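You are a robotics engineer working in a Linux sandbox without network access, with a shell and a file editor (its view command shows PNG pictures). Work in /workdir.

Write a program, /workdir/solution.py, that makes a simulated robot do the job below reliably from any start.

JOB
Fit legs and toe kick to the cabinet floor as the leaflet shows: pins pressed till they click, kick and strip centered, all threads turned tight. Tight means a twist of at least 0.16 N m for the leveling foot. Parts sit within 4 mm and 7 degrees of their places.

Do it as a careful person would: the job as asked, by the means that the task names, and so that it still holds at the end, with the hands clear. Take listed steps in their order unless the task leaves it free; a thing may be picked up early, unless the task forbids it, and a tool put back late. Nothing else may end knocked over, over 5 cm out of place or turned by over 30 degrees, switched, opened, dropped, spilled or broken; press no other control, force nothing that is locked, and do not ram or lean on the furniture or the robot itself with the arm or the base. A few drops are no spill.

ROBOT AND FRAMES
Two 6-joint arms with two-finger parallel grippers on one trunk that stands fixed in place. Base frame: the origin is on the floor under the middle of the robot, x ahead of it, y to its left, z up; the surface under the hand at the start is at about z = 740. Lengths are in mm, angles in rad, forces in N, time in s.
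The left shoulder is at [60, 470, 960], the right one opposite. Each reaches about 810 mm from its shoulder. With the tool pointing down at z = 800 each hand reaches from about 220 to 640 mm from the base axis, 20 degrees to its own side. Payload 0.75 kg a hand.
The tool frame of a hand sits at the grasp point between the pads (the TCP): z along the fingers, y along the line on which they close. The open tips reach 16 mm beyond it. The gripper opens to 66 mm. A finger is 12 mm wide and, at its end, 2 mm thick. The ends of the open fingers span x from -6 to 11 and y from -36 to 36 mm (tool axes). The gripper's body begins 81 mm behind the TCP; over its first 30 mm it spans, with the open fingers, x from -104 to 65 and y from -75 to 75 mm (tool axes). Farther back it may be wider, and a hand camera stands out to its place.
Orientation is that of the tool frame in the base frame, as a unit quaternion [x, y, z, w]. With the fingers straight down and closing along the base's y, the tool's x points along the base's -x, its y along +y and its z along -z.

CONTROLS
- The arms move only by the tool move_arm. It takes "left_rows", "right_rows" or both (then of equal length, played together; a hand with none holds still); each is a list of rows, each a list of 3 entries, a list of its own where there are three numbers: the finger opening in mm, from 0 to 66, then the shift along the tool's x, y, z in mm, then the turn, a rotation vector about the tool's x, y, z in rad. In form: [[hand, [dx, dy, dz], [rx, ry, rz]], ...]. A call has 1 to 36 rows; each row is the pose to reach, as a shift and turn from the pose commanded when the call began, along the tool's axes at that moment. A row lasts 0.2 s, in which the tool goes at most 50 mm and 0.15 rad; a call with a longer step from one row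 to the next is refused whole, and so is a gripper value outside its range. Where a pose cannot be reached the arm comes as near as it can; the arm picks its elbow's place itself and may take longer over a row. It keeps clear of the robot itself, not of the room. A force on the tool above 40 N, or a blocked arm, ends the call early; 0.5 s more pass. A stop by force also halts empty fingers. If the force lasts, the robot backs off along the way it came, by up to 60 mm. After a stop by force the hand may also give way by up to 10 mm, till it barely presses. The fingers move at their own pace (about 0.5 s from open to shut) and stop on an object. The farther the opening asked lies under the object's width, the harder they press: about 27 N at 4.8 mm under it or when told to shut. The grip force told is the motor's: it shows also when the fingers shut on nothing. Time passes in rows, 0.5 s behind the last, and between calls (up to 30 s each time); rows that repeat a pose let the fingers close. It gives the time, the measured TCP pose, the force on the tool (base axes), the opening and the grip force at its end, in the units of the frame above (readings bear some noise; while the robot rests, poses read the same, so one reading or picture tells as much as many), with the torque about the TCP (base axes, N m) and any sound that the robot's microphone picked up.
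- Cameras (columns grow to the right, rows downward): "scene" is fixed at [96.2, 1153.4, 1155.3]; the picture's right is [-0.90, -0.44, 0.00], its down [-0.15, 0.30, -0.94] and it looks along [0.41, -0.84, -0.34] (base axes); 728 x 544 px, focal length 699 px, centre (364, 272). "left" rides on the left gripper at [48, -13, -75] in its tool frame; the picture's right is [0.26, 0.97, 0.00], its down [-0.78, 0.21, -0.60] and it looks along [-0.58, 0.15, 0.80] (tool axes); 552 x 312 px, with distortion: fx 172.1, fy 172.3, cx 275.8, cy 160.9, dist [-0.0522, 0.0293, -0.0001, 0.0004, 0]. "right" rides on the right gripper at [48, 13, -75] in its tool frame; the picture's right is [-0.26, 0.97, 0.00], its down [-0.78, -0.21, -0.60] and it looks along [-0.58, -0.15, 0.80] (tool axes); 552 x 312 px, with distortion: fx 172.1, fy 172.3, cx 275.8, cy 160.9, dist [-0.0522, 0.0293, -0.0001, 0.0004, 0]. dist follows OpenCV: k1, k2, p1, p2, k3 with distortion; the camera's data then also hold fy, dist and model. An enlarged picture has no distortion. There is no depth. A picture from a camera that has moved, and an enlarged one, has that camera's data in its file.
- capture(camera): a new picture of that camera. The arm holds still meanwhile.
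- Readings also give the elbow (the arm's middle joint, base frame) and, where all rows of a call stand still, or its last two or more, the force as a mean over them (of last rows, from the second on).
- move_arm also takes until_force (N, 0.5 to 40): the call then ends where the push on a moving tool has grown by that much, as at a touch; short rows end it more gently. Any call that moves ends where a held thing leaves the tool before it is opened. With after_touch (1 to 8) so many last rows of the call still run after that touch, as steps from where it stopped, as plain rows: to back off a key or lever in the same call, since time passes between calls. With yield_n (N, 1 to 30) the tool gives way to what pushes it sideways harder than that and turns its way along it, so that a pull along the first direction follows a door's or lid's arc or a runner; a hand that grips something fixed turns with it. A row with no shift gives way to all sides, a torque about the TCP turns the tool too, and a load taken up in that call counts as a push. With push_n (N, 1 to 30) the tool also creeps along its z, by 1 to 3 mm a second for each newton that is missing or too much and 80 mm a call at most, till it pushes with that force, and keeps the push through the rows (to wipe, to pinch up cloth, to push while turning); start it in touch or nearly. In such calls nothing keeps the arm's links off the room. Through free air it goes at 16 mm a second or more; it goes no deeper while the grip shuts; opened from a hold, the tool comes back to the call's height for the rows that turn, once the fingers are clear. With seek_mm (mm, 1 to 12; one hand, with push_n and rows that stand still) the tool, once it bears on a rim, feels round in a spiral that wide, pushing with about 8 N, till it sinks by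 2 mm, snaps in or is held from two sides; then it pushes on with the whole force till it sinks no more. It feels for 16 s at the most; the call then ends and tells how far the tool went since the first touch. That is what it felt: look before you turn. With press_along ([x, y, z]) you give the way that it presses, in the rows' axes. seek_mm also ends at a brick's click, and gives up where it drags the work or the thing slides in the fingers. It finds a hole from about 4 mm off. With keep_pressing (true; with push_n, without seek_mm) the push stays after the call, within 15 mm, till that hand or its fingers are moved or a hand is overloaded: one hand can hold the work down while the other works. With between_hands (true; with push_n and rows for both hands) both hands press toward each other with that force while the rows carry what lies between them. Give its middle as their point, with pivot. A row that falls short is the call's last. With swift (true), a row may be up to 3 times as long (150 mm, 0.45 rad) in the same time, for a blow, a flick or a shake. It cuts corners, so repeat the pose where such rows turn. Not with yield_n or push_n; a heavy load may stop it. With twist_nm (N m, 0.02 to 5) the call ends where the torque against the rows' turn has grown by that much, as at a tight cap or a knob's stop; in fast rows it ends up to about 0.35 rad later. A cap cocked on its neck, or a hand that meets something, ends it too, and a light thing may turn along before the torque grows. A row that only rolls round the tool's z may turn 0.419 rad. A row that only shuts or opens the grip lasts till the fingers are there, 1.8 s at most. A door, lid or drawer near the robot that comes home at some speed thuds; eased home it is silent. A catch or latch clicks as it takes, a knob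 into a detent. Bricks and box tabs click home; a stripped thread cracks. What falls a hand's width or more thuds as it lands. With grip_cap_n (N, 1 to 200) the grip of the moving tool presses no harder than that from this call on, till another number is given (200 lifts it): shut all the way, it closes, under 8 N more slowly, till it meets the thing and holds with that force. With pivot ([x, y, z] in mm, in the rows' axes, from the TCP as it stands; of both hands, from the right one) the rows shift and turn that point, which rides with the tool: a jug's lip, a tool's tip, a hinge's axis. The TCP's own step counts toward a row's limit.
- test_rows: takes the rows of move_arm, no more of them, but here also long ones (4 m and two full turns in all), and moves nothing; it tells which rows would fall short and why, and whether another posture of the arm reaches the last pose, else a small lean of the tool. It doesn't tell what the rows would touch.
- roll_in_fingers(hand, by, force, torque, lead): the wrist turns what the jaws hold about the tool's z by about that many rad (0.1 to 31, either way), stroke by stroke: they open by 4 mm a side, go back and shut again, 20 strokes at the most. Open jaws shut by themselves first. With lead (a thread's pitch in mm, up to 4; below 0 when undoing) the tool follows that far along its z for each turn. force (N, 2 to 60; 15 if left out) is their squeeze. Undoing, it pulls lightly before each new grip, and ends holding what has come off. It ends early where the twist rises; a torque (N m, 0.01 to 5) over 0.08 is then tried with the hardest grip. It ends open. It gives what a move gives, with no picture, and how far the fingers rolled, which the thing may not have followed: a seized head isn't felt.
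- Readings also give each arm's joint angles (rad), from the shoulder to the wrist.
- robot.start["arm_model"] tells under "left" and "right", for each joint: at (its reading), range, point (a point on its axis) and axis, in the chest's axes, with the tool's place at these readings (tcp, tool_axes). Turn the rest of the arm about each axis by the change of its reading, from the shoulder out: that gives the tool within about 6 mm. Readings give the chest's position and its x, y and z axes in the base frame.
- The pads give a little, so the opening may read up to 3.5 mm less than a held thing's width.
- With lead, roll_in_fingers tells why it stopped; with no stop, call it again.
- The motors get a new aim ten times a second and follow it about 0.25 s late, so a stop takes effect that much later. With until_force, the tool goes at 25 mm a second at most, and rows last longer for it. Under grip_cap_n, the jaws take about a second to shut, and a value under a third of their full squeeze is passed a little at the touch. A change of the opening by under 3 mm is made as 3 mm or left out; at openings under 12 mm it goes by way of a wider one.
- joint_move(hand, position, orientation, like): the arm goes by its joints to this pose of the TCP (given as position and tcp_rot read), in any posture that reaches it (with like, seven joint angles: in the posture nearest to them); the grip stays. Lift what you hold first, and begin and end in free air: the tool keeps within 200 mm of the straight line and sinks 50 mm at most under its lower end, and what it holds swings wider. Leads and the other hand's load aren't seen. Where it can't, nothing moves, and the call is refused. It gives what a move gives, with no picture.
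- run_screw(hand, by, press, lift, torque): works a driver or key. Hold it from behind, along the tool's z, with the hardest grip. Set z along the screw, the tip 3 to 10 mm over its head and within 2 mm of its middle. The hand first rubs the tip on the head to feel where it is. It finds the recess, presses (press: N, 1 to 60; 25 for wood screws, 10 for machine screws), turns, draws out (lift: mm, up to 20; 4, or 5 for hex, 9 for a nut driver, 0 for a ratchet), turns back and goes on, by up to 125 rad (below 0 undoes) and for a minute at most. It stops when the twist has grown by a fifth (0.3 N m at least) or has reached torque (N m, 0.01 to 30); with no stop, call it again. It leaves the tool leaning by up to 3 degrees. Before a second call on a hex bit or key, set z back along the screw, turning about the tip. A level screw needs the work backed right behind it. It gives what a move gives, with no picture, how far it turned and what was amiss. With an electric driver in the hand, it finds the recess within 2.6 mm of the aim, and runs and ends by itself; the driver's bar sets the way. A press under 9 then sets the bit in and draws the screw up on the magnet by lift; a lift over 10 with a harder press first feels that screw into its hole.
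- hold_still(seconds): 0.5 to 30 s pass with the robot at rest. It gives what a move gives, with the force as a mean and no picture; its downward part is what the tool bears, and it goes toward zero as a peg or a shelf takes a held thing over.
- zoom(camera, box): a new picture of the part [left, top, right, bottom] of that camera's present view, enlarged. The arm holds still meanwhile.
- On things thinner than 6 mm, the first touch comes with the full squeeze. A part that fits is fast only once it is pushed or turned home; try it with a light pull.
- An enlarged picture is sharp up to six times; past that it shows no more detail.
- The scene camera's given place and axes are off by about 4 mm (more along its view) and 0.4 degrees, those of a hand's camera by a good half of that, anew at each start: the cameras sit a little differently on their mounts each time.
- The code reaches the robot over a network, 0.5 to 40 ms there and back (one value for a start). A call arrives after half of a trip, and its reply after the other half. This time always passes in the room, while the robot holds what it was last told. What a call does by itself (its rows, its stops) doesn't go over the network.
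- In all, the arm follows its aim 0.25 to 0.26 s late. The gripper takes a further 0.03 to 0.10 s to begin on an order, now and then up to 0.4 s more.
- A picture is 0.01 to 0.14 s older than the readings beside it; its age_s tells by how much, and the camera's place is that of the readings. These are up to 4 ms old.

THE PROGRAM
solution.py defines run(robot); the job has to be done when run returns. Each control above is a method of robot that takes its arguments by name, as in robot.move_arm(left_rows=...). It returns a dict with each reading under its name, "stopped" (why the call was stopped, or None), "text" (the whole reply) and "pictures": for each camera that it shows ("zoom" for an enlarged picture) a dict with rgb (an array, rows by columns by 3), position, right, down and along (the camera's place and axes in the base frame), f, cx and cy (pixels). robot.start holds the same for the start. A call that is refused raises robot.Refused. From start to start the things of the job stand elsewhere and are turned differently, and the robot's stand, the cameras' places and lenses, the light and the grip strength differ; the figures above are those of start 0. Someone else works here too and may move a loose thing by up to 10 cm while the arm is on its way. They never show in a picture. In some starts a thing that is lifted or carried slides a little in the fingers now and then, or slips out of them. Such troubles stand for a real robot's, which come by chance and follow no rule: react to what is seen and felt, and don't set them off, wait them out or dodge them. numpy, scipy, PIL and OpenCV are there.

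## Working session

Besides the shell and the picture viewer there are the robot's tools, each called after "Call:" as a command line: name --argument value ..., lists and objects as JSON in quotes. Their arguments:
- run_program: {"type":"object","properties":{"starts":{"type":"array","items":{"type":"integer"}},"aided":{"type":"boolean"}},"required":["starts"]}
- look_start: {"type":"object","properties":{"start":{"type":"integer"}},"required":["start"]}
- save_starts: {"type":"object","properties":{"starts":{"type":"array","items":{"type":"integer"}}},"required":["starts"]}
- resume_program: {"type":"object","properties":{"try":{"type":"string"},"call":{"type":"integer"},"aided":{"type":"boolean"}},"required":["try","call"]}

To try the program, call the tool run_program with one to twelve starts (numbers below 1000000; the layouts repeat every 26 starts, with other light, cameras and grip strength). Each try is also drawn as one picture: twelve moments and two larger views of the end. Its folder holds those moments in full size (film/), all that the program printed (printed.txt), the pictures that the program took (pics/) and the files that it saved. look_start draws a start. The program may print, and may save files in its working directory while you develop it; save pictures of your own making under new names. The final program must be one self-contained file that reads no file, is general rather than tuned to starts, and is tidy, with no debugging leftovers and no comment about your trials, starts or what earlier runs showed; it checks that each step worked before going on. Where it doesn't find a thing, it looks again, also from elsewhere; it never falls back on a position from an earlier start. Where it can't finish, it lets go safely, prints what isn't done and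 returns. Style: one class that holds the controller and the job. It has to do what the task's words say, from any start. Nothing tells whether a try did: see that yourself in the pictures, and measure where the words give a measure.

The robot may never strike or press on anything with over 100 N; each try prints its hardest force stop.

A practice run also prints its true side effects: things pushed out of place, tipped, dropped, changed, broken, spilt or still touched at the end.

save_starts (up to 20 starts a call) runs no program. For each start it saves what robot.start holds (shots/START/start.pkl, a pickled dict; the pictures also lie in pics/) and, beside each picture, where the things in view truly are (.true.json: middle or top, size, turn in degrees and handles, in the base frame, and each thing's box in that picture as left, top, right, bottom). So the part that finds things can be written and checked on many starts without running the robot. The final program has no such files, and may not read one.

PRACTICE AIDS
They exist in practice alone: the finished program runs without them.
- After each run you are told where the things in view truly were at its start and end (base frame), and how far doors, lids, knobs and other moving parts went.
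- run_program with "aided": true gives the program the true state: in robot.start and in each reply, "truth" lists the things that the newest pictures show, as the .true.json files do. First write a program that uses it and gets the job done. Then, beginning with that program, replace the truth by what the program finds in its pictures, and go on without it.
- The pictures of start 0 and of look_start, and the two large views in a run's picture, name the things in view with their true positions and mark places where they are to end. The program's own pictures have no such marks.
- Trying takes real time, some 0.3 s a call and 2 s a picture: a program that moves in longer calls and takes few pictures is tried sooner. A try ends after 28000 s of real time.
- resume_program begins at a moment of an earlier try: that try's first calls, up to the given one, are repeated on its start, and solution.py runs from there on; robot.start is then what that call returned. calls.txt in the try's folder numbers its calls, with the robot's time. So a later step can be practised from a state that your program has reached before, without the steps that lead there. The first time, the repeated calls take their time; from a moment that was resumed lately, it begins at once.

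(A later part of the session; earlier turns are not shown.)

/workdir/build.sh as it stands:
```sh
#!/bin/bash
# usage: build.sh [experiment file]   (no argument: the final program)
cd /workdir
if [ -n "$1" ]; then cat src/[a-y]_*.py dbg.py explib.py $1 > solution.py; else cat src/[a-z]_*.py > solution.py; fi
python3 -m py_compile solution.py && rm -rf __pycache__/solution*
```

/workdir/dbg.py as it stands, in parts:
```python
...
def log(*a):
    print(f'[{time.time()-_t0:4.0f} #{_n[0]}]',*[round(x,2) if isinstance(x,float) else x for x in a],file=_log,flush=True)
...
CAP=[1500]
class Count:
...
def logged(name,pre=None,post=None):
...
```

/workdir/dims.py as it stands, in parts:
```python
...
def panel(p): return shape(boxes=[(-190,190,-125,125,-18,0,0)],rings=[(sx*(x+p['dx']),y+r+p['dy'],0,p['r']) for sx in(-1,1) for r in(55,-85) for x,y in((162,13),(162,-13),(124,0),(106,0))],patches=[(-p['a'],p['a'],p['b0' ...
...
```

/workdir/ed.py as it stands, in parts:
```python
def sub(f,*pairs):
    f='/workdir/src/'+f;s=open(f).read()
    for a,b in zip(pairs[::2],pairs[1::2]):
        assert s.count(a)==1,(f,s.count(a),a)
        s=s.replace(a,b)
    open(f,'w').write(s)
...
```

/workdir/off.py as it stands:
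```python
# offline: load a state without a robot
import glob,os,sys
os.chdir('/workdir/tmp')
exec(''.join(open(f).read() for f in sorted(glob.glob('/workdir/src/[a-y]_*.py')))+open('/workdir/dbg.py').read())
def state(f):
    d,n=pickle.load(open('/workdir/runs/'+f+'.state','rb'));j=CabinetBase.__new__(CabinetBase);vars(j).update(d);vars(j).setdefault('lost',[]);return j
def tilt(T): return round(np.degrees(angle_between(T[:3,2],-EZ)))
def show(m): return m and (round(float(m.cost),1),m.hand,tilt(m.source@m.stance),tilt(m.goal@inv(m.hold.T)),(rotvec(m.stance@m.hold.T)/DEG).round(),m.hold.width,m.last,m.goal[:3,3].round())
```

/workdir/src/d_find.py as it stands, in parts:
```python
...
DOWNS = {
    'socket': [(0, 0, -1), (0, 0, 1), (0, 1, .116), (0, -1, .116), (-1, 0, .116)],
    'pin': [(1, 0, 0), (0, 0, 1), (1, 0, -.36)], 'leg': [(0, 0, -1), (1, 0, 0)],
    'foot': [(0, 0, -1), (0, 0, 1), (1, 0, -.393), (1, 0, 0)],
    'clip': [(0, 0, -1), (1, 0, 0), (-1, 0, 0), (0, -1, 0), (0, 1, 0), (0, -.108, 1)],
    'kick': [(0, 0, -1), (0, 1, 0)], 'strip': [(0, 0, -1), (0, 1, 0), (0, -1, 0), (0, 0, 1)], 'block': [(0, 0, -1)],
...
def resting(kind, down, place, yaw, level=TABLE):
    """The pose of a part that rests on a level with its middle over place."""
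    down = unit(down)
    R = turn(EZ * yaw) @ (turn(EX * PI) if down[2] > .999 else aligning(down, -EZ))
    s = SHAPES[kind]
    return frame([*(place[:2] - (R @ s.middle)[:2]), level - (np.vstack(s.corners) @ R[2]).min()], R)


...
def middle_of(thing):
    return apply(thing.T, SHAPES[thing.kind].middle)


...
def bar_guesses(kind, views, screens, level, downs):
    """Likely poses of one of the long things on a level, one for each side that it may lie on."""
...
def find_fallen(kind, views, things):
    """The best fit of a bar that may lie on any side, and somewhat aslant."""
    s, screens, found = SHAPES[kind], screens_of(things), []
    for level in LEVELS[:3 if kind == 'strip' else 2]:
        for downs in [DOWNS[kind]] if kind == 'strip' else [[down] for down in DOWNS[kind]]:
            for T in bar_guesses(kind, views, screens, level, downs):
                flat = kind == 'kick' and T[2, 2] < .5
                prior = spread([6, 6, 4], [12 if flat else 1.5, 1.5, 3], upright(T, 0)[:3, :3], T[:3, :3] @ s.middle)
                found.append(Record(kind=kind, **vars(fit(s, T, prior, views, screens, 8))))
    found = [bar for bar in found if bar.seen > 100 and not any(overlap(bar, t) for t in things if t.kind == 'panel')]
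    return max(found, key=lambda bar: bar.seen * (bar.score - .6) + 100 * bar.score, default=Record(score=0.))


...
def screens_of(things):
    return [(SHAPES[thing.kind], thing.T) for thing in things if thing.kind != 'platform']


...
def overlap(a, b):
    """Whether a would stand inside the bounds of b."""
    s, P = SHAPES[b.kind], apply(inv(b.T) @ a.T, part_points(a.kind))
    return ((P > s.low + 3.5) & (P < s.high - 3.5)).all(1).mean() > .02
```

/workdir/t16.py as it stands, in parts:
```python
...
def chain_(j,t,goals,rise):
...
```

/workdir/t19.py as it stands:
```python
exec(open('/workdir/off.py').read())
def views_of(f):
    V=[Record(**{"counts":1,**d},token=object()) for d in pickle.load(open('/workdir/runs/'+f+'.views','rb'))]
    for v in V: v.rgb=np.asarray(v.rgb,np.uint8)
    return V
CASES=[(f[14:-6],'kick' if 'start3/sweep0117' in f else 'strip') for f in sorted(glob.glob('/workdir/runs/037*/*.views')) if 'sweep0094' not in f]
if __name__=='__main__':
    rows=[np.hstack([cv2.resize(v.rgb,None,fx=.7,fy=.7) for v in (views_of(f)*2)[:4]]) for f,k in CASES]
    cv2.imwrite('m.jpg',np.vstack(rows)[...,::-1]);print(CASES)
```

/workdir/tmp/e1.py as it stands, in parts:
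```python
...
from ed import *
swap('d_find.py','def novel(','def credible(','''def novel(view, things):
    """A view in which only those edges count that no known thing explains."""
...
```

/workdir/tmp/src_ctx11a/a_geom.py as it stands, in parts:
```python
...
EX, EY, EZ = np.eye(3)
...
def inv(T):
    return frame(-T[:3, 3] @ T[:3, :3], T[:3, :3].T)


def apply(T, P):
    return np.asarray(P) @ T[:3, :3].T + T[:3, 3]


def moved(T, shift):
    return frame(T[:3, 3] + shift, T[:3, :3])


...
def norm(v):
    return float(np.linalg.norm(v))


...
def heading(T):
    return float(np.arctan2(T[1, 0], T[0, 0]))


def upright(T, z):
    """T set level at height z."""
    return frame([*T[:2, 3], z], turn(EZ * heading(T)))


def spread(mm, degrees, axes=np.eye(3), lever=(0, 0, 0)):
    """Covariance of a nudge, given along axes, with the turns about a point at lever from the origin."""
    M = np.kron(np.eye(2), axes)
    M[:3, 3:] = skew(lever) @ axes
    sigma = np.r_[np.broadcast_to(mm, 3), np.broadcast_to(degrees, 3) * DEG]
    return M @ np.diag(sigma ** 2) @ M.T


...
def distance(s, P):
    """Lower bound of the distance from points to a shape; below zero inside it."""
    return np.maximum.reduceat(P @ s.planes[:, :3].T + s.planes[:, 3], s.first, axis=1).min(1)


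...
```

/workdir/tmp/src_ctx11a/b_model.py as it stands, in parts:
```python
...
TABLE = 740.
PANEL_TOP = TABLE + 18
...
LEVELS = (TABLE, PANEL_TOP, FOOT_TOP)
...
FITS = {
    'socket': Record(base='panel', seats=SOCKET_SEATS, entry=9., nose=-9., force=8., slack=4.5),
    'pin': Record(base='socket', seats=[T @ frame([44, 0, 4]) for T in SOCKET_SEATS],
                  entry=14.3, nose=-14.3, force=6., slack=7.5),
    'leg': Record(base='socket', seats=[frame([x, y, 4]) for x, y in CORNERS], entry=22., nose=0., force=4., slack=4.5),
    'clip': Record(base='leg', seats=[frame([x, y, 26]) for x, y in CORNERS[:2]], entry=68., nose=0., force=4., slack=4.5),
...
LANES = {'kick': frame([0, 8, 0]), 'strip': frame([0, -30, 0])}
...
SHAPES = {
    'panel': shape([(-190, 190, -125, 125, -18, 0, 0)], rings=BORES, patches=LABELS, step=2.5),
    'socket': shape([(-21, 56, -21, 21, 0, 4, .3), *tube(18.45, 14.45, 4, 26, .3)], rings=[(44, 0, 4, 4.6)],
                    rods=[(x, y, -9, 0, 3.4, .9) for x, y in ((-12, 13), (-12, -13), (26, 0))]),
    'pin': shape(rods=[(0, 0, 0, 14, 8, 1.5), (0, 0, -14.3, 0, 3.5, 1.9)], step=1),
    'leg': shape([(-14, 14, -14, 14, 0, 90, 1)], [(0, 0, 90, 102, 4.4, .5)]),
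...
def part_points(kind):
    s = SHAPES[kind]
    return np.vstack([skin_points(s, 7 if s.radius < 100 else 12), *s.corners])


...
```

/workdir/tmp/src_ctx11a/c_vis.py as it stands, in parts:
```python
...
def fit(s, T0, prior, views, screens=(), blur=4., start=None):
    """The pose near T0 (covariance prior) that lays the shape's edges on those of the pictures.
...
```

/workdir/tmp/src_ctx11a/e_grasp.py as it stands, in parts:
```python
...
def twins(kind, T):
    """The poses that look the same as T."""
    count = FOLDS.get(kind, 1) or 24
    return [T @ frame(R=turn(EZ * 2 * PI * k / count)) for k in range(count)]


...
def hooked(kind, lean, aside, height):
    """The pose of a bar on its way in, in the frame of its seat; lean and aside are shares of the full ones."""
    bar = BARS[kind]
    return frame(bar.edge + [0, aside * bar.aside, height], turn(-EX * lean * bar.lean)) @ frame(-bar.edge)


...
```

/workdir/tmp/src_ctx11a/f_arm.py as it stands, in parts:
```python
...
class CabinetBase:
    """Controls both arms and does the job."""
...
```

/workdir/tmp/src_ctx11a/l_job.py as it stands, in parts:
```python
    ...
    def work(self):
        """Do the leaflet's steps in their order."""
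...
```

```bash
cd /workdir && cat > t31.py <<'EOF'
exec(open('/workdir/t16.py').read().split("if __name__")[0])
rng=np.random.default_rng(int(sys.argv[1]));n=0;t0=time.time();kind='strip'
while n<int(sys.argv[2]):
    st=rng.choice([13,20,21,22,11,12,43,44]);stage=rng.choice(['foot3','kick0']);j=state('039_start%d/%s'%(st,stage))
    t=[t for t in j.things if t.kind==kind][0];seat=j.panel.T@FITS[kind].seats[0]
    goal=j.panel.T@LANES['strip'] if stage=='foot3' else seat
    a=rng.random();p=middle_of(t)*(1-a)+a*goal[:3,3]+rng.normal(0,20,3)
    loc=apply(inv(j.panel.T),p);lv=PANEL_TOP if abs(loc[1])<120 else TABLE
    k=rng.integers(4);t.T=resting(kind,DOWNS[kind][k],p,heading(j.panel.T)+rng.normal(0,.05),lv)
    if min(distance(SHAPES[o.kind],apply(inv(o.T)@t.T,part_points(kind))).min() for o in j.things if o is not t and (o.kind!='panel' or lv==TABLE))<1: continue
    n+=1;goals=twins(kind,seat@hooked(kind,1,1,12))
    r=chain_(j,t,goals,35)
    print(st,stage,'down',k,'y %.0f'%loc[1],'x',round(p[0]),r,flush=True)
print(time.time()-t0)
EOF
(python3 t31.py 1 22 > tmp/a.txt &) ; python3 t31.py 2 22 > tmp/b.txt; sleep 5; sort -k2,2 -k6,6n tmp/a.txt tmp/b.txt
```

```text
39.89627122879028
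55.48739433288574
22 foot3 down 2 y -31 x 387 ['15l:0/90', '1l:10/16']
43 foot3 down 0 y -30 x 385 ['5l:30/32']
20 foot3 down 3 y -29 x 389 ['25l:0/90', '15l:0/90', '1l:5/14']
44 foot3 down 2 y -29 x 389 ['17l:0/90', '3l:25/28']
11 foot3 down 1 y -5 x 408 ['15l:0/90', '1l:10/16']
20 foot3 down 1 y -3 x 417 ['15l:15/90', '1l:5/14']
12 foot3 down 0 y -2 x 351 ['2l:20/24']
11 foot3 down 2 y 3 x 413 ['15l:0/90', '1l:10/16']
13 foot3 down 0 y 8 x 346 ['2l:15/20']
44 foot3 down 0 y 105 x 524 ['6l:30/32']
43 foot3 down 3 y 107 x 519 ['28l:25/90', '18l:15/90', '4l:30/32']
21 foot3 down 3 y 110 x 493 ['24l:0/90', '14l:0/90', '0l:0/13']
13 foot3 down 1 y 119 x 457 ['16l:15/90', '1l:15/20']
22 foot3 down 0 y 119 x 538 ['1l:10/16']
43 foot3 down 2 y 149 x 565 ['23l:15/90', '4l:30/32']
43 foot3 down 3 y 156 x 570 ['33l:13/90', '18l:15/90', '4l:30/32']
21 foot3 down 2 y 162 x 545 ['14l:0/90', '0l:0/13']
13 foot3 down 1 y 168 x 506 ['16l:15/90', '1l:15/20']
21 foot3 down 3 y 170 x 553 ['24l:0/90', '14l:0/90', '0l:0/13']
11 foot3 down 1 y 191 x 601 ['18l:8/90', '1l:10/16']
21 foot3 down 0 y 213 x 597 ['2l:6/14']
22 kick0 down 3 y -32 x 386 ['25l:0/90', '15l:0/90', '1l:10/16']
13 kick0 down 1 y -31 x 307 ['16r:0/90', '1l:15/20']
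13 kick0 down 2 y -28 x 310 ['17l:0/90', '1l:15/20']
44 kick0 down 0 y -28 x 390 ['3l:20/24']
13 kick0 down 2 y -25 x 313 ['16l:15/90', '1l:15/20']
20 kick0 down 1 y -25 x 394 ['15l:0/90', '1l:5/14']
44 kick0 down 1 y -21 x 397 ['17l:0/90', '3l:25/28']
43 kick0 down 2 y -20 x 393 ['19l:0/90', '4l:30/32']
20 kick0 down 0 y -19 x 398 ['1l:5/14']
44 kick0 down 3 y -17 x 401 ['26l:0/90', '17l:15/90', '3l:25/28']
43 kick0 down 3 y -13 x 402 ['26l:0/90', '18l:15/90', '4l:30/32']
12 kick0 down 0 y -9 x 344 ['2l:20/24']
44 kick0 down 0 y 6 x 424 ['5l:20/24']
20 kick0 down 2 y 10 x 428 ['17l:8/90', '1l:5/14']
43 kick0 down 0 y 17 x 431 ['10l:27/28']
22 kick0 down 3 y 19 x 437 ['29l:12/90', '15l:0/90', '1l:10/16']
21 kick0 down 0 y 112 x 496 [None]
21 kick0 down 1 y 176 x 559 ['16l:6/90', '0l:0/13']
21 kick0 down 1 y 184 x 568 ['15l:0/90', '0l:0/13']
11 kick0 down 3 y 193 x 604 ['27l:25/90', '15l:0/90', '1l:10/16']
11 kick0 down 3 y 196 x 605 ['31l:16/90', '15l:0/90', '1l:10/16']
21 kick0 down 0 y 197 x 581 ['1l:5/14']
11 kick0 down 1 y 200 x 608 ['18l:31/90', '1l:10/16']
```

```bash
cd /workdir && cat > t32.py <<'EOF'
exec(open('/workdir/t28.py').read().split("if __name__")[0])
def cands(kind,views,things,sz):
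    s,screens,found=SHAPES[kind],screens_of(things),[]
    for level in LEVELS[:3]:
        for T in bar_guesses(kind,views,screens,level,DOWNS[kind]):
            prior=spread([6,6,sz],[1.5,1.5,3],upright(T,0)[:3,:3],T[:3,:3]@s.middle)
            found.append(Record(kind=kind,level=level,**vars(fit(s,T,prior,views,screens,8))))
    found=[b for b in found if b.seen>100 and not any(overlap(b,t) for t in things if t.kind=='panel')]
    return sorted(found,key=lambda b:-(b.seen*(b.score-.6)+100*b.score))
for f in ['042_start15/sweep0017','042_start15/sweep0021','042_start15/sweep0025','042_start8/sweep0092','042_start8/sweep0096','042_start9/sweep0017','042_start16/sweep0017','042_start13/sweep0019']:
    j=state(f);V=views_of(f)
    for sz in (4,.7):
        print(f[9:],sz,' | '.join('%s up%s %.2f w%.0f'%(middle_of(b).round().astype(int),b.T[2,1:3].round(1),b.score,b.seen*(b.score-.6)+100*b.score) for b in cands('strip',V,j.things,sz)[:3]),flush=True)
EOF
python3 t32.py
```

```text
15/sweep0017 4 [570 192 745] up[-0. -1.] 0.90 w295 | [570 192 745] up[-0. -1.] 0.90 w294 | [570 192 742] up[ 1. -0.] 0.86 w250
15/sweep0017 0.7 [569 191 746] up[-0. -1.] 0.89 w286 | [568 192 748] up[1. 0.] 0.81 w216 | [569 191 746] up[0. 1.] 0.87 w200
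15/sweep0021 4 [573 201 736] up[-0. -1.] 0.84 w315 | [570 190 737] up[ 1. -0.] 0.82 w268 | [572 191 737] up[0. 1.] 0.87 w239
15/sweep0021 0.7 [571 202 748] up[-1.  -0.2] 0.77 w194 | [571 202 749] up[1.  0.2] 0.72 w159 | [568 196 747] up[ 0. -1.] 0.69 w157
15/sweep0025 4 [569 194 742] up[-0. -1.] 0.88 w350 | [569 194 743] up[-0. -1.] 0.88 w349 | [567 187 743] up[ 1. -0.] 0.82 w266
15/sweep0025 0.7 [568 195 745] up[-0. -1.] 0.86 w326 | [568 195 745] up[0. 1.] 0.85 w225 | [567 192 745] up[ 1. -0.] 0.77 w219
8/sweep0092 4 [430 160 768] up[-1. -0.] 0.88 w283 | [430 160 768] up[ 1. -0.] 0.83 w249 | [398 154 875] up[0. 1.] 0.48 w11
8/sweep0092 0.7 [430 160 768] up[-1. -0.] 0.88 w283 | [430 160 768] up[ 1. -0.] 0.83 w249 | [394 155 884] up[-0.1  1. ] 0.51 w26
8/sweep0096 4 [430 158 769] up[ 1. -0.] 0.80 w218 | [430 158 768] up[-1. -0.] 0.84 w206 | [393 117 876] up[-0.  1.] 0.48 w9
8/sweep0096 0.7 [430 158 769] up[ 1. -0.] 0.80 w218 | [430 158 768] up[-1. -0.] 0.80 w185 | [391 112 882] up[-0.1  1. ] 0.43 w-5
9/sweep0017 4 [556 172 749] up[ 1. -0.] 0.85 w269 | [556 171 750] up[ 1. -0.] 0.84 w267 | [555 172 749] up[-1. -0.] 0.95 w264
9/sweep0017 0.7 [556 172 749] up[ 1. -0.] 0.85 w269 | [555 172 749] up[-1. -0.] 0.95 w264 | [556 172 749] up[-0.2  1. ] 0.81 w182
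16/sweep0017 4 [531 164 750] up[ 1.  -0.2] 0.86 w280 | [531 162 751] up[ 1.  -0.2] 0.85 w270 | [532 165 750] up[-1. -0.] 0.80 w201
16/sweep0017 0.7 [531 164 750] up[ 1.  -0.2] 0.86 w281 | [532 165 750] up[-1. -0.] 0.80 w196 | [531 164 750] up[0. 1.] 0.82 w181
13/sweep0019 4 [482  43 748] up[0. 1.] 0.88 w239 | [481  41 751] up[-0.  1.] 0.83 w205 | [482  45 749] up[-1.   0.1] 0.74 w149
13/sweep0019 0.7 [482  43 748] up[0. 1.] 0.89 w240 | [482  45 750] up[-1.   0.1] 0.73 w146 | [481  45 751] up[ 1. -0.] 0.66 w114
```

```bash
cd /workdir && python3 - <<'EOF'
from ed import *
sub('d_find.py','''    return max(found, key=lambda bar: bar.seen * (bar.score - .6) + 100 * bar.score, default=Record(score=0.))
''','''    for bar in found:
        lowest = apply(bar.T, part_points(kind))[:, 2].min()
        bar.T = moved(bar.T, EZ * min(np.array(LEVELS) - lowest, key=abs))
    return max(found, key=lambda bar: bar.seen * (bar.score - .6) + 100 * bar.score, default=Record(score=0.))
''')
EOF
cat > t33.py <<'EOF'
exec(open('/workdir/t28.py').read().split("if __name__")[0])
for f in ['042_start15/sweep0021','042_start8/sweep0092','042_start16/sweep0017']:
    j=state(f);b=find_fallen('strip',views_of(f),j.things);print(middle_of(b),b.T[2,:3],b.score)
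EOF
python3 t33.py; cp exp.py tmp/exp_drop.py; cat > exp.py <<'EOF'
logged('search',None,lambda j,r,*a:log('SEARCH',r.score,r.worth,*((middle_of(r),r.T[2,:3]) if r.score else ())))
logged('doubt',lambda j,t:log('DOUBT',t.kind,middle_of(t)))
CAP[0]=1400
def run(robot): CabinetBase(Count(robot)).work()
EOF
python3 lint.py | grep -v "field unused"; ./build.sh exp.py && echo built; rm -rf tmp/src_ctx11a; cp -r src tmp/src_ctx11a; df -h /workdir | tail -1
```

```text
[572.5 200.6 748.7] [ 0. -0. -1.] 0.8445237369127284
[430.3 159.6 768.9] [-0. -1. -0.] 0.8810552032048334
[530.8 164.1 751.1] [-0.   1.  -0.2] 0.8624234805447731
longest line 135
built
/dev/vda        252G  3.2G   79G   4% /
```

Call:
run_program --starts '[23,24,25,26,29,30,33,35,36,41]'

```text
start 23: the program ran to its end; ended at 1452 s after 942 calls; force stops 0; side effects: none; picture: runs/043_start23/film.png
truly, at the start (base frame, mm): cabinet floor panel middle [404.0, 126.0, 749.0], turned -85.0 degrees; leg socket middle [374.0, 396.0, 757.0], turned 160.0 degrees; square leg middle [427.0, -126.0, 791.0], turned 36.0 degrees; leg socket middle [328.0, 649.0, 757.0], turned -42.0 degrees; square leg middle [303.0, -254.0, 791.0], turned -40.0 degrees; leg socket middle [666.0, 423.0, 757.0], turned -125.0 degrees; square leg middle [660.0, -136.0, 791.0], turned -144.0 degrees; leg socket middle [694.0, 574.0, 757.0], turned 116.0 degrees; square leg middle [470.0, -221.0, 791.0], turned -36.0 degrees; toe kick clip middle [529.0, 660.0, 754.0], turned 77.0 degrees; toe kick clip middle [516.0, 436.0, 754.0], turned -159.0 degrees; toe kick middle [674.0, 147.0, 786.0], turned -96.0 degrees; sealing strip middle [604.0, 104.0, 748.0], turned -89.0 degrees; locking pin middle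 [517.0, 363.0, 748.0], turned -136.0 degrees; leveling foot middle [659.0, -291.0, 752.0], turned 152.0 degrees; locking pin middle [306.0, 480.0, 748.0], turned 58.0 degrees
truly, at the end (base frame, mm): cabinet floor panel middle [405.0, 125.0, 749.0], turned -85.0 degrees; leg socket middle [449.0, 261.0, 766.0], turned -85.0 degrees; square leg middle [447.0, 279.0, 813.0], turned 95.0 degrees; leg socket middle [310.0, 250.0, 766.0], turned -87.0 degrees; square leg middle [308.0, 267.0, 813.0], turned 4.0 degrees; leg socket middle [471.0, -2.0, 766.0], turned 95.0 degrees; square leg middle [333.0, -31.0, 813.0], turned -88.0 degrees; leg socket middle [332.0, -14.0, 766.0], turned 93.0 degrees; square leg middle [472.0, -19.0, 813.0], turned -85.0 degrees; toe kick clip middle [485.0, -18.0, 798.0], turned -85.0 degrees; toe kick clip middle [461.0, 279.0, 798.0], turned -85.0 degrees; toe kick middle [496.0, 132.0, 826.0], turned -85.0 degrees; sealing strip middle [498.0, 133.0, 862.0], turned -85.0 degrees; locking pin middle [452.0, 235.0, 762.0], turned -73.0 degrees; leveling foot middle [333.0, -31.0, 864.0], turned 115.0 degrees; locking pin middle [312.0, 224.0, 761.0], turned -96.0 degrees

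start 24: the program ran to its end; ended at 1421 s after 956 calls; force stops 0; side effects: none; picture: runs/043_start24/film.png
truly, at the start (base frame, mm): cabinet floor panel middle [415.0, 200.0, 749.0], turned -90.0 degrees; leg socket middle [568.0, 696.0, 757.0], turned -33.0 degrees; square leg middle [339.0, -78.0, 791.0], turned -21.0 degrees; leg socket middle [315.0, 711.0, 757.0], turned -169.0 degrees; square leg middle [451.0, -48.0, 791.0], turned 151.0 degrees; leg socket middle [451.0, 460.0, 757.0], turned 4.0 degrees; square leg middle [546.0, -40.0, 791.0], turned -83.0 degrees; leg socket middle [358.0, 541.0, 757.0], turned -2.0 degrees; square leg middle [601.0, -305.0, 791.0], turned -57.0 degrees; toe kick clip middle [587.0, 450.0, 754.0], turned -167.0 degrees; toe kick clip middle [675.0, 576.0, 754.0], turned -33.0 degrees; toe kick middle [655.0, 191.0, 786.0], turned -86.0 degrees; sealing strip middle [592.0, 173.0, 748.0], turned -91.0 degrees; locking pin middle [487.0, 540.0, 748.0], turned 83.0 degrees; leveling foot middle [628.0, -186.0, 752.0], turned 45.0 degrees; locking pin middle [332.0, 488.0, 748.0], turned -32.0 degrees
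truly, at the end (base frame, mm): cabinet floor panel middle [416.0, 200.0, 749.0], turned -90.0 degrees; leg socket middle [470.0, 332.0, 766.0], turned -90.0 degrees; square leg middle [470.0, 349.0, 813.0], turned -90.0 degrees; leg socket middle [470.0, 67.0, 766.0], turned 90.0 degrees; square leg middle [470.0, 50.0, 813.0], turned 90.0 degrees; leg socket middle [331.0, 333.0, 766.0], turned -92.0 degrees; square leg middle [330.0, 50.0, 813.0], turned -92.0 degrees; leg socket middle [331.0, 68.0, 766.0], turned 88.0 degrees; square leg middle [331.0, 351.0, 813.0], turned 178.0 degrees; toe kick clip middle [484.0, 349.0, 798.0], turned -90.0 degrees; toe kick clip middle [483.0, 49.0, 798.0], turned -90.0 degrees; toe kick middle [506.0, 199.0, 826.0], turned -90.0 degrees; sealing strip middle [507.0, 199.0, 862.0], turned -90.0 degrees; locking pin middle [471.0, 306.0, 762.0], turned -119.0 degrees; leveling foot middle [330.0, 50.0, 864.0], turned 33.0 degrees; locking pin middle [470.0, 94.0, 761.0], turned 57.0 degrees

start 25: the program ran to its end; ended at 1441 s after 936 calls; force stops 0; side effects: none; picture: runs/043_start25/film.png
truly, at the start (base frame, mm): cabinet floor panel middle [426.0, 111.0, 749.0], turned -89.0 degrees; leg socket middle [345.0, 359.0, 757.0], turned 168.0 degrees; square leg middle [392.0, -188.0, 791.0], turned -76.0 degrees; leg socket middle [339.0, 450.0, 757.0], turned -11.0 degrees; square leg middle [497.0, -149.0, 791.0], turned -33.0 degrees; leg socket middle [464.0, 341.0, 757.0], turned -3.0 degrees; square leg middle [410.0, -412.0, 791.0], turned 82.0 degrees; leg socket middle [438.0, 435.0, 757.0], turned -87.0 degrees; square leg middle [373.0, -299.0, 791.0], turned -12.0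 degrees; toe kick clip middle [681.0, 364.0, 754.0], turned 166.0 degrees; toe kick clip middle [562.0, 591.0, 754.0], turned 132.0 degrees; toe kick middle [679.0, 74.0, 786.0], turned -99.0 degrees; sealing strip middle [594.0, 143.0, 748.0], turned -93.0 degrees; locking pin middle [272.0, 529.0, 748.0], turned 101.0 degrees; leveling foot middle [454.0, -268.0, 752.0], turned 17.0 degrees; locking pin middle [295.0, 619.0, 748.0], turned -91.0 degrees
truly, at the end (base frame, mm): cabinet floor panel middle [426.0, 110.0, 749.0], turned -89.0 degrees; leg socket middle [483.0, -22.0, 766.0], turned 89.0 degrees; square leg middle [483.0, -39.0, 813.0], turned -91.0 degrees; leg socket middle [343.0, -24.0, 766.0], turned 89.0 degrees; square leg middle [339.0, 259.0, 813.0], turned -1.0 degrees; leg socket middle [339.0, 241.0, 766.0], turned -91.0 degrees; square leg middle [343.0, -41.0, 813.0], turned -2.0 degrees; leg socket middle [479.0, 243.0, 766.0], turned -91.0 degrees; square leg middle [479.0, 261.0, 813.0], turned -2.0 degrees; toe kick clip middle [496.0, -40.0, 798.0], turned -91.0 degrees; toe kick clip middle [493.0, 260.0, 798.0], turned -92.0 degrees; toe kick middle [679.0, 74.0, 786.0], turned -99.0 degrees; sealing strip middle [398.0, 111.0, 766.0], turned -90.0 degrees; leveling foot middle [479.0, 261.0, 864.0], turned 116.0 degrees; locking pin middle [482.0, 5.0, 761.0], turned 74.0 degrees; leveling foot middle [483.0, -39.0, 864.0], turned -27.0 degrees
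Stopped because no hand can bring a kick to its place. Not done: kick 1, strip 1.

start 26: the program ran to its end; ended at 1305 s after 852 calls; force stops 0; side effects: none; picture: runs/043_start26/film.png
truly, at the start (base frame, mm): cabinet floor panel middle [410.0, 203.0, 749.0], turned -94.0 degrees; leg socket middle [308.0, 474.0, 757.0], turned 5.0 degrees; square leg middle [484.0, -93.0, 791.0], turned -161.0 degrees; leg socket middle [422.0, 544.0, 757.0], turned 14.0 degrees; square leg middle [633.0, -152.0, 791.0], turned 103.0 degrees; leg socket middle [519.0, 468.0, 757.0], turned 13.0 degrees; square leg middle [474.0, -192.0, 791.0], turned -84.0 degrees; leg socket middle [629.0, 665.0, 757.0], turned 98.0 degrees; square leg middle [590.0, -90.0, 791.0], turned -6.0 degrees; toe kick clip middle [723.0, 585.0, 754.0], turned -84.0 degrees; toe kick clip middle [583.0, 562.0, 754.0], turned -179.0 degrees; toe kick middle [649.0, 125.0, 786.0], turned -84.0 degrees; sealing strip middle [577.0, 203.0, 748.0], turned -90.0 degrees; locking pin middle [521.0, 545.0, 748.0], turned -152.0 degrees; leveling foot middle [552.0, -169.0, 752.0], turned -69.0 degrees; locking pin middle [679.0, 464.0, 748.0], turned -170.0 degrees
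truly, at the end (base frame, mm): cabinet floor panel middle [412.0, 201.0, 749.0], turned -94.0 degrees; leg socket middle [337.0, 340.0, 766.0], turned -96.0 degrees; square leg middle [455.0, 47.0, 813.0], turned 176.0 degrees; leg socket middle [476.0, 329.0, 766.0], turned -94.0 degrees; square leg middle [339.0, 358.0, 813.0], turned -5.0 degrees; leg socket middle [456.0, 65.0, 766.0], turned 86.0 degrees; square leg middle [478.0, 346.0, 813.0], turned 176.0 degrees; leg socket middle [317.0, 76.0, 766.0], turned 84.0 degrees; square leg middle [316.0, 58.0, 813.0], turned -7.0 degrees; toe kick clip middle [468.0, 46.0, 798.0], turned -94.0 degrees; toe kick clip middle [491.0, 345.0, 798.0], turned -94.0 degrees; toe kick middle [502.0, 195.0, 826.0], turned -94.0 degrees; sealing strip middle [504.0, 194.0, 862.0], turned -94.0 degrees; locking pin middle [459.0, 91.0, 762.0], turned 98.0 degrees; leveling foot middle [455.0, 47.0, 864.0], turned -10.0 degrees; locking pin middle [335.0, 313.0, 762.0], turned -125.0 degrees

start 29: the program ran to its end; ended at 1462 s after 894 calls; force stops 1, the hardest at 40 N; side effects: none; picture: runs/043_start29/film.png
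truly, at the start (base frame, mm): cabinet floor panel middle [408.0, 102.0, 749.0], turned -94.0 degrees; leg socket middle [307.0, 358.0, 757.0], turned -12.0 degrees; square leg middle [315.0, -163.0, 791.0], turned -155.0 degrees; leg socket middle [344.0, 426.0, 757.0], turned 1.0 degrees; square leg middle [510.0, -146.0, 791.0], turned 163.0 degrees; leg socket middle [487.0, 373.0, 757.0], turned -37.0 degrees; square leg middle [504.0, -284.0, 791.0], turned -51.0 degrees; leg socket middle [463.0, 632.0, 757.0], turned 22.0 degrees; square leg middle [298.0, -260.0, 791.0], turned -24.0 degrees; toe kick clip middle [679.0, 465.0, 754.0], turned 158.0 degrees; toe kick clip middle [724.0, 341.0, 754.0], turned -5.0 degrees; toe kick middle [660.0, 89.0, 786.0], turned -91.0 degrees; sealing strip middle [607.0, 170.0, 748.0], turned -90.0 degrees; locking pin middle [578.0, 636.0, 748.0], turned -171.0 degrees; leveling foot middle [439.0, -429.0, 752.0], turned -22.0 degrees; locking pin middle [447.0, 478.0, 748.0], turned -154.0 degrees
truly, at the end (base frame, mm): cabinet floor panel middle [408.0, 102.0, 749.0], turned -94.0 degrees; leg socket middle [314.0, -25.0, 766.0], turned 84.0 degrees; square leg middle [473.0, 247.0, 813.0], turned 176.0 degrees; leg socket middle [332.0, 240.0, 766.0], turned -96.0 degrees; square leg middle [452.0, -52.0, 813.0], turned 86.0 degrees; leg socket middle [453.0, -35.0, 766.0], turned 86.0 degrees; leg socket middle [472.0, 230.0, 766.0], turned -94.0 degrees; square leg middle [312.0, -42.0, 813.0], turned -96.0 degrees; toe kick clip middle [486.0, 247.0, 798.0], turned -94.0 degrees; toe kick clip middle [465.0, -52.0, 798.0], turned -94.0 degrees; toe kick middle [499.0, 97.0, 826.0], turned -94.0 degrees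; sealing strip middle [500.0, 95.0, 862.0], turned -94.0 degrees; locking pin middle [470.0, 204.0, 761.0], turned -142.0 degrees; leveling foot middle [452.0, -52.0, 864.0], turned -29.0 degrees; locking pin middle [455.0, -8.0, 761.0], turned 72.0 degrees; leveling foot middle [312.0, -42.0, 864.0], turned -31.0 degrees

start 30: the program ran to its end; ended at 1483 s after 928 calls; force stops 0; side effects: none; picture: runs/043_start30/film.png
truly, at the start (base frame, mm): cabinet floor panel middle [403.0, 222.0, 749.0], turned -91.0 degrees; leg socket middle [343.0, 455.0, 757.0], turned 0.0 degrees; square leg middle [519.0, -29.0, 791.0], turned 89.0 degrees; leg socket middle [477.0, 678.0, 757.0], turned -175.0 degrees; square leg middle [293.0, -148.0, 791.0], turned -33.0 degrees; leg socket middle [460.0, 513.0, 757.0], turned -98.0 degrees; square leg middle [463.0, -111.0, 791.0], turned 107.0 degrees; leg socket middle [559.0, 467.0, 757.0], turned -1.0 degrees; square leg middle [287.0, -250.0, 791.0], turned -126.0 degrees; toe kick clip middle [700.0, 370.0, 754.0], turned -16.0 degrees; toe kick clip middle [619.0, 574.0, 754.0], turned 174.0 degrees; toe kick middle [630.0, 223.0, 786.0], turned -94.0 degrees; sealing strip middle [572.0, 230.0, 748.0], turned -92.0 degrees; locking pin middle [665.0, 480.0, 748.0], turned 142.0 degrees; leveling foot middle [449.0, -286.0, 752.0], turned -171.0 degrees; locking pin middle [324.0, 684.0, 748.0], turned 180.0 degrees
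truly, at the end (base frame, mm): cabinet floor panel middle [406.0, 221.0, 749.0], turned -92.0 degrees; leg socket middle [316.0, 92.0, 766.0], turned 86.0 degrees; square leg middle [315.0, 75.0, 813.0], turned 175.0 degrees; leg socket middle [326.0, 357.0, 766.0], turned -94.0 degrees; square leg middle [455.0, 69.0, 813.0], turned 178.0 degrees; leg socket middle [455.0, 86.0, 766.0], turned 88.0 degrees; square leg middle [327.0, 374.0, 813.0], turned -5.0 degrees; leg socket middle [465.0, 351.0, 766.0], turned -92.0 degrees; square leg middle [466.0, 369.0, 813.0], turned 88.0 degrees; toe kick clip middle [468.0, 68.0, 798.0], turned -92.0 degrees; toe kick clip middle [479.0, 368.0, 798.0], turned -92.0 degrees; toe kick middle [497.0, 218.0, 826.0], turned 88.0 degrees; sealing strip middle [498.0, 218.0, 862.0], turned -92.0 degrees; leveling foot middle [327.0, 374.0, 864.0], turned 98.0 degrees; locking pin middle [457.0, 113.0, 762.0], turned 65.0 degrees; leveling foot middle [455.0, 69.0, 864.0], turned 165.0 degrees

start 33: the program ran to its end; ended at 1327 s after 846 calls; force stops 0; side effects: none; picture: runs/043_start33/film.png
truly, at the start (base frame, mm): cabinet floor panel middle [374.0, 137.0, 749.0], turned -91.0 degrees; leg socket middle [272.0, 455.0, 757.0], turned -110.0 degrees; square leg middle [399.0, -229.0, 791.0], turned 40.0 degrees; leg socket middle [356.0, 628.0, 757.0], turned -14.0 degrees; square leg middle [394.0, -104.0, 791.0], turned 143.0 degrees; leg socket middle [652.0, 284.0, 757.0], turned 68.0 degrees; square leg middle [588.0, -73.0, 791.0], turned -27.0 degrees; leg socket middle [444.0, 476.0, 757.0], turned -23.0 degrees; square leg middle [300.0, -107.0, 791.0], turned 106.0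 degrees; toe kick clip middle [639.0, 393.0, 754.0], turned -60.0 degrees; toe kick clip middle [569.0, 568.0, 754.0], turned -176.0 degrees; toe kick middle [578.0, 154.0, 786.0], turned -91.0 degrees; sealing strip middle [528.0, 150.0, 748.0], turned -90.0 degrees; locking pin middle [430.0, 659.0, 748.0], turned 139.0 degrees; leveling foot middle [307.0, -236.0, 752.0], turned 131.0 degrees; locking pin middle [357.0, 393.0, 748.0], turned -92.0 degrees
truly, at the end (base frame, mm): cabinet floor panel middle [374.0, 137.0, 749.0], turned -91.0 degrees; leg socket middle [425.0, 4.0, 766.0], turned 89.0 degrees; square leg middle [425.0, -13.0, 813.0], turned 89.0 degrees; leg socket middle [431.0, 269.0, 766.0], turned -91.0 degrees; square leg middle [292.0, 289.0, 813.0], turned 176.0 degrees; leg socket middle [286.0, 7.0, 766.0], turned 87.0 degrees; square leg middle [286.0, -11.0, 813.0], turned -93.0 degrees; leg socket middle [291.0, 272.0, 766.0], turned -93.0 degrees; square leg middle [431.0, 286.0, 813.0], turned 89.0 degrees; toe kick clip middle [439.0, -13.0, 798.0], turned -91.0 degrees; toe kick clip middle [445.0, 285.0, 798.0], turned -91.0 degrees; toe kick middle [464.0, 137.0, 826.0], turned -91.0 degrees; sealing strip middle [466.0, 135.0, 862.0], turned -91.0 degrees; locking pin middle [431.0, 242.0, 762.0], turned -90.0 degrees; leveling foot middle [292.0, 289.0, 864.0], turned -113.0 degrees; locking pin middle [291.0, 245.0, 761.0], turned -77.0 degrees

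start 35: the program ran to its end; ended at 1377 s after 894 calls; force stops 0; side effects: none; picture: runs/043_start35/film.png
truly, at the start (base frame, mm): cabinet floor panel middle [403.0, 156.0, 749.0], turned -89.0 degrees; leg socket middle [305.0, 434.0, 757.0], turned -15.0 degrees; square leg middle [558.0, -119.0, 791.0], turned -73.0 degrees; leg socket middle [324.0, 732.0, 757.0], turned -77.0 degrees; square leg middle [537.0, -301.0, 791.0], turned -61.0 degrees; leg socket middle [663.0, 492.0, 757.0], turned 25.0 degrees; square leg middle [374.0, -107.0, 791.0], turned 158.0 degrees; leg socket middle [497.0, 501.0, 757.0], turned 0.0 degrees; square leg middle [586.0, -51.0, 791.0], turned 122.0 degrees; toe kick clip middle [401.0, 517.0, 754.0], turned 110.0 degrees; toe kick clip middle [542.0, 687.0, 754.0], turned -15.0 degrees; toe kick middle [659.0, 150.0, 786.0], turned -97.0 degrees; sealing strip middle [571.0, 181.0, 748.0], turned -87.0 degrees; locking pin middle [317.0, 629.0, 748.0], turned 178.0 degrees; leveling foot middle [406.0, -310.0, 752.0], turned 83.0 degrees; locking pin middle [293.0, 574.0, 748.0], turned 133.0 degrees
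truly, at the end (base frame, mm): cabinet floor panel middle [403.0, 156.0, 749.0], turned -89.0 degrees; leg socket middle [322.0, 22.0, 766.0], turned 90.0 degrees; square leg middle [461.0, 6.0, 813.0], turned 1.0 degrees; leg socket middle [455.0, 289.0, 766.0], turned -89.0 degrees; square leg middle [315.0, 304.0, 813.0], turned -90.0 degrees; leg socket middle [461.0, 24.0, 766.0], turned 91.0 degrees; square leg middle [454.0, 307.0, 813.0], turned 91.0 degrees; leg socket middle [315.0, 287.0, 766.0], turned -90.0 degrees; square leg middle [322.0, 4.0, 813.0], turned 90.0 degrees; toe kick clip middle [475.0, 6.0, 798.0], turned -89.0 degrees; toe kick clip middle [468.0, 307.0, 798.0], turned -89.0 degrees; toe kick middle [494.0, 157.0, 826.0], turned -89.0 degrees; sealing strip middle [496.0, 159.0, 862.0], turned -89.0 degrees; locking pin middle [456.0, 263.0, 761.0], turned -87.0 degrees; leveling foot middle [455.0, 307.0, 864.0], turned 79.0 degrees; locking pin middle [461.0, 51.0, 762.0], turned 99.0 degrees

start 36: the program ran to its end; ended at 1375 s after 894 calls; force stops 0; side effects: none; picture: runs/043_start36/film.png
truly, at the start (base frame, mm): cabinet floor panel middle [397.0, 163.0, 749.0], turned -90.0 degrees; leg socket middle [333.0, 425.0, 757.0], turned 168.0 degrees; square leg middle [510.0, -100.0, 791.0], turned 0.0 degrees; leg socket middle [309.0, 523.0, 757.0], turned 19.0 degrees; square leg middle [476.0, -230.0, 791.0], turned 113.0 degrees; leg socket middle [500.0, 422.0, 757.0], turned 24.0 degrees; square leg middle [377.0, -200.0, 791.0], turned -120.0 degrees; leg socket middle [450.0, 712.0, 757.0], turned 73.0 degrees; square leg middle [323.0, -273.0, 791.0], turned 68.0 degrees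; toe kick clip middle [679.0, 446.0, 754.0], turned 156.0 degrees; toe kick clip middle [618.0, 634.0, 754.0], turned -146.0 degrees; toe kick middle [611.0, 174.0, 786.0], turned -97.0 degrees; sealing strip middle [685.0, 197.0, 748.0], turned 88.0 degrees; locking pin middle [435.0, 563.0, 748.0], turned -157.0 degrees; leveling foot middle [308.0, -84.0, 752.0], turned 158.0 degrees; locking pin middle [618.0, 466.0, 748.0], turned -122.0 degrees
truly, at the end (base frame, mm): cabinet floor panel middle [397.0, 162.0, 749.0], turned -90.0 degrees; leg socket middle [313.0, 30.0, 766.0], turned 89.0 degrees; square leg middle [452.0, 13.0, 813.0], turned 0.0 degrees; leg socket middle [312.0, 295.0, 766.0], turned -91.0 degrees; square leg middle [312.0, 312.0, 813.0], turned 177.0 degrees; leg socket middle [452.0, 30.0, 766.0], turned 90.0 degrees; square leg middle [452.0, 312.0, 813.0], turned -90.0 degrees; leg socket middle [452.0, 295.0, 766.0], turned -90.0 degrees; square leg middle [313.0, 12.0, 813.0], turned -2.0 degrees; toe kick clip middle [465.0, 13.0, 798.0], turned -90.0 degrees; toe kick clip middle [465.0, 312.0, 798.0], turned -90.0 degrees; toe kick middle [488.0, 163.0, 826.0], turned -90.0 degrees; sealing strip middle [489.0, 162.0, 862.0], turned 90.0 degrees; locking pin middle [312.0, 268.0, 761.0], turned -95.0 degrees; leveling foot middle [452.0, 312.0, 864.0], turned 119.0 degrees; locking pin middle [452.0, 268.0, 761.0], turned -75.0 degrees

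start 41: the program ran to its end; ended at 1394 s after 904 calls; force stops 0; side effects: none; picture: runs/043_start41/film.png
truly, at the start (base frame, mm): cabinet floor panel middle [405.0, 209.0, 749.0], turned -93.0 degrees; leg socket middle [363.0, 720.0, 757.0], turned -163.0 degrees; square leg middle [552.0, -210.0, 791.0], turned 79.0 degrees; leg socket middle [604.0, 663.0, 757.0], turned 18.0 degrees; square leg middle [497.0, -45.0, 791.0], turned 100.0 degrees; leg socket middle [309.0, 523.0, 757.0], turned 3.0 degrees; square leg middle [320.0, -83.0, 791.0], turned -139.0 degrees; leg socket middle [602.0, 551.0, 757.0], turned 123.0 degrees; square leg middle [333.0, -332.0, 791.0], turned 135.0 degrees; toe kick clip middle [667.0, 367.0, 754.0], turned -9.0 degrees; toe kick clip middle [583.0, 451.0, 754.0], turned -166.0 degrees; toe kick middle [647.0, 125.0, 786.0], turned -92.0 degrees; sealing strip middle [579.0, 187.0, 748.0], turned -91.0 degrees; locking pin middle [511.0, 515.0, 748.0], turned 122.0 degrees; leveling foot middle [398.0, -114.0, 752.0], turned 5.0 degrees; locking pin middle [444.0, 572.0, 748.0], turned -115.0 degrees
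truly, at the end (base frame, mm): cabinet floor panel middle [404.0, 209.0, 749.0], turned -93.0 degrees; leg socket middle [450.0, 74.0, 766.0], turned 87.0 degrees; square leg middle [310.0, 65.0, 813.0], turned 175.0 degrees; leg socket middle [466.0, 338.0, 766.0], turned -93.0 degrees; square leg middle [449.0, 57.0, 813.0], turned 177.0 degrees; leg socket middle [327.0, 347.0, 766.0], turned -95.0 degrees; square leg middle [467.0, 355.0, 813.0], turned -93.0 degrees; leg socket middle [311.0, 82.0, 766.0], turned 85.0 degrees; square leg middle [328.0, 364.0, 813.0], turned -7.0 degrees; toe kick clip middle [462.0, 56.0, 798.0], turned -93.0 degrees; toe kick clip middle [480.0, 355.0, 798.0], turned -93.0 degrees; toe kick middle [494.0, 204.0, 826.0], turned -93.0 degrees; sealing strip middle [495.0, 202.0, 862.0], turned -93.0 degrees; locking pin middle [452.0, 100.0, 762.0], turned 73.0 degrees; leveling foot middle [467.0, 355.0, 864.0], turned -2.0 degrees; locking pin middle [465.0, 312.0, 762.0], turned -93.0 degrees
```

```bash
cd /workdir && cat > chk.py <<'EOF'
# python3 chk.py  (rows: start, panel x y yaw, kick x y z, strip x y z)
import numpy as np,sys
for l in sys.stdin:
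    s,px,py,yaw,*r=map(float,l.split());a=np.radians(yaw);X=np.array([np.cos(a),np.sin(a)]);Y=np.array([-X[1],X[0]]);o=[]
    for (x,y,z),z0 in ((r[:3],758+29.2+40),(r[3:],758+97.2+8)):
        d=np.array([x-px,y-py]);e=np.array([d@X,d@Y-89.85,z-z0]);o.append('%s |%.1f|'%(e.round(1),np.linalg.norm(e)))
    print(int(s),'kick',o[0],'strip',o[1])
EOF
python3 chk.py <<'EOF'
23 405 125 -85 496 132 826 498 133 862
24 416 200 -90 506 199 826 507 199 862
26 412 201 -94 502 195 826 504 194 862
29 408 102 -94 499 97 826 500 95 862
30 406 221 -92 497 218 826 498 218 862
33 374 137 -91 464 137 826 466 135 862
35 403 156 -89 494 157 826 496 159 862
36 397 162 -90 488 163 826 489 162 862
41 404 209 -93 494 204 826 495 202 862
EOF
for s in 23 24 25 26 29 30 33 35 36 41; do f=runs/043_start$s/log.txt; echo "== $s snaps $(grep -c 'heard.*snap' $f) thud $(grep -c 'thud' $f) crack $(grep -c crack $f) wring-last: $(grep -B12 'DONE foot' $f | grep 'wring\|DONE' | grep -B1 DONE | grep wring | awk '{printf "%s ",$(NF-2)}')"; grep "TROUBLE\|DOUBT\|rediscover\|ASIDE\|MAKE ROOM\|thud\|follow_panel\|passed its limit" $f | cut -c1-170 | head -8; grep BAR $f | cut -c1-100; done
```

```text
23 kick [ 1.   1.4 -1.2] |2.1| strip [ 0.1  3.5 -1.2] |3.7|
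24 kick [ 1.   0.2 -1.2] |1.6| strip [ 1.   1.2 -1.2] |1.9|
26 kick [-0.3  0.3 -1.2] |1.3| strip [ 0.6  2.4 -1.2] |2.8|
29 kick [-1.4  1.3 -1.2] |2.2| strip [ 0.6  2.4 -1.2] |2.8|
30 kick [-0.2  1.2 -1.2] |1.7| strip [-0.2  2.2 -1.2] |2.5|
33 kick [-1.6  0.1 -1.2] |2.0| strip [ 0.4  2.2 -1.2] |2.5|
35 kick [ 0.6  1.2 -1.2] |1.8| strip [-1.4  3.2 -1.2] |3.7|
36 kick [-1.   1.2 -1.2] |1.9| strip [ 0.   2.2 -1.2] |2.5|
41 kick [ 0.3  0.3 -1.2] |1.3| strip [ 2.2  1.4 -1.2] |2.9|
== 23 snaps 4 thud 0 crack 0 wring-last: 0.51 0.46 0.66 0.64 
[5799 #901] BAR True [ 0.3  0.9 -1.1 -4.2  0.  -0. ]
[6013 #926] BAR True [-0.6  5.8 -2.8 -3.9  0.   0. ]
[6355 #941] BAR True [-1.1  2.4 -0.5 -0.6 -0.   0.1]
== 24 snaps 4 thud 0 crack 0 wring-last: 0.59 0.46 0.69 0.68 
[3642 #600] DOUBT foot [ 547.6 -161.8  752. ]
[3652 #604] rediscover foot [602.7 -98.4 752. ]
[5708 #914] BAR True [ 0.6 -0.3 -1.3 -2.4  0.1 -0.2]
[5878 #938] BAR True [-0.7  4.5 -2.3 -2.   0.1 -0.2]
[6164 #955] BAR True [ 0.4  2.  -1.4 -0.7 -0.   0. ]
== 25 snaps 4 thud 0 crack 0 wring-last: 0.58 0.58 0.76 0.64 
[ 905 #159] DOUBT socket [471.5 336.8 757.5]
[ 919 #163] rediscover socket [527.9 373.  757.5]
[1765 #296] follow_panel [431.6 107.9 758. ]
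[1793 #306] rediscover pin [641.4 523.3 748. ]
[2174 #374] TROUBLE RuntimeError('the leg has slid in the fingers') sight_held:1751 < pick:1777
[2181 #375] ASIDE leg
[2239 #390] TROUBLE RuntimeError('the leg has slid in the fingers') sight_held:1751 < pick:1777
[2244 #391] ASIDE leg
== 26 snaps 4 thud 0 crack 0 wring-last: 0.69 0.59 0.82 0.46 
[5082 #799] BAR True [-1.3  0.1  0.2 -2.2 -0.   0.1]
[5227 #812] BAR True [-0.6 -1.3 -0.4 -2.4 -0.   0. ]
[5449 #836] BAR True [-1.6  4.5  1.2 -5.9  0.  -0.1]
[5737 #851] BAR True [-1.   2.2 -0.5 -1.3 -0.   0.1]
== 29 snaps 4 thud 0 crack 0 wring-last: 0.42 0.44 0.67 0.76 
[ 719 #120] TEXT move_arm stopped in row 2 (right hand): the force on the tool passed its limit at 40 N (the readings are from after the stop); the commanded pose is now 
[ 848 #161] follow_panel [406.2 103.2 758. ]
[ 937 #175] rediscover socket [304.4 359.5 757.5]
[ 955 #178] DOUBT socket [304.4 359.5 757.5]
[ 972 #182] rediscover socket [338.  430.4 757.5]
[5383 #841] BAR True [ 2.5 -1.4 -0.3 -2.8 -0.   0. ]
[5518 #853] BAR True [-1.6 -0.6  0.8 -4.1 -0.  -0. ]
[5789 #878] BAR True [-0.9  5.8 -0.6 -3.8 -0.   0. ]
[6084 #893] BAR True [-1.2  2.8 -0.5 -1.5 -0.   0. ]
== 30 snaps 4 thud 0 crack 0 wring-last: 0.47 0.64 0.54 0.43 
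[5574 #870] BAR True [ 0.2 -0.8 -1.  -2.   0.  -0. ]
[5786 #897] BAR True [-0.2  3.7 -2.3 -3.  -0.   0.2]
[6075 #914] BAR True [ 0.5  2.9 -1.3 -1.9 -0.   0. ]
[6418 #927] BAR True [-0.8  2.2 -0.7 -1.5 -0.   0. ]
== 33 snaps 4 thud 0 crack 0 wring-last: 0.72 0.56 0.76 0.64 
[5175 #807] BAR True [-0.7 -0.  -0.2 -3.  -0.   0.1]
[5367 #831] BAR True [-1.5  5.4 -0.9 -2.6  0.   0. ]
[5644 #845] BAR True [-0.4  2.3 -1.1 -1.2 -0.   0. ]
== 35 snaps 4 thud 0 crack 0 wring-last: 0.74 0.45 0.77 0.54 
[5246 #842] BAR True [-1.5 -0.6  0.6 -2.5 -0.1  0.2]
[5360 #854] BAR True [ 0.3 -0.6 -1.2 -3.1  0.   0. ]
[5608 #878] BAR True [ 0.5  6.1 -2.9 -4.7  0.  -0. ]
[5839 #893] BAR True [-1.   2.4 -0.5 -1.   0.   0. ]
== 36 snaps 4 thud 0 crack 0 wring-last: 0.61 0.6 0.64 0.8 
[ 656 #104] DOUBT socket [496.  419.2 757.5]
[ 666 #108] rediscover socket [555.  409.1 757.5]
[5224 #840] BAR True [ 0.  -0.7 -1.  -2.5  0.   0. ]
[5632 #876] BAR True [-0.7  5.6 -1.1 -5.1  0.  -0. ]
[5883 #893] BAR True [-0.2  2.1 -1.1 -1.4 -0.  -0.2]
== 41 snaps 4 thud 0 crack 0 wring-last: 0.57 0.69 0.47 0.51 
[5319 #839] BAR True [ 5.4 -1.4 -0.4 -2.2 -0.   0.1]
[5432 #850] BAR True [-0.2  0.1 -0.7 -4.1 -0.   0.1]
[5686 #874] BAR True [-0.7  5.8 -2.4 -2.9 -0.   0.1]
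[5910 #888] BAR True [ 0.5  5.  -0.9 -1.4 -0.   0. ]
[6225 #903] BAR True [ 0.2  1.5 -1.2 -0.3 -0.   0. ]
```

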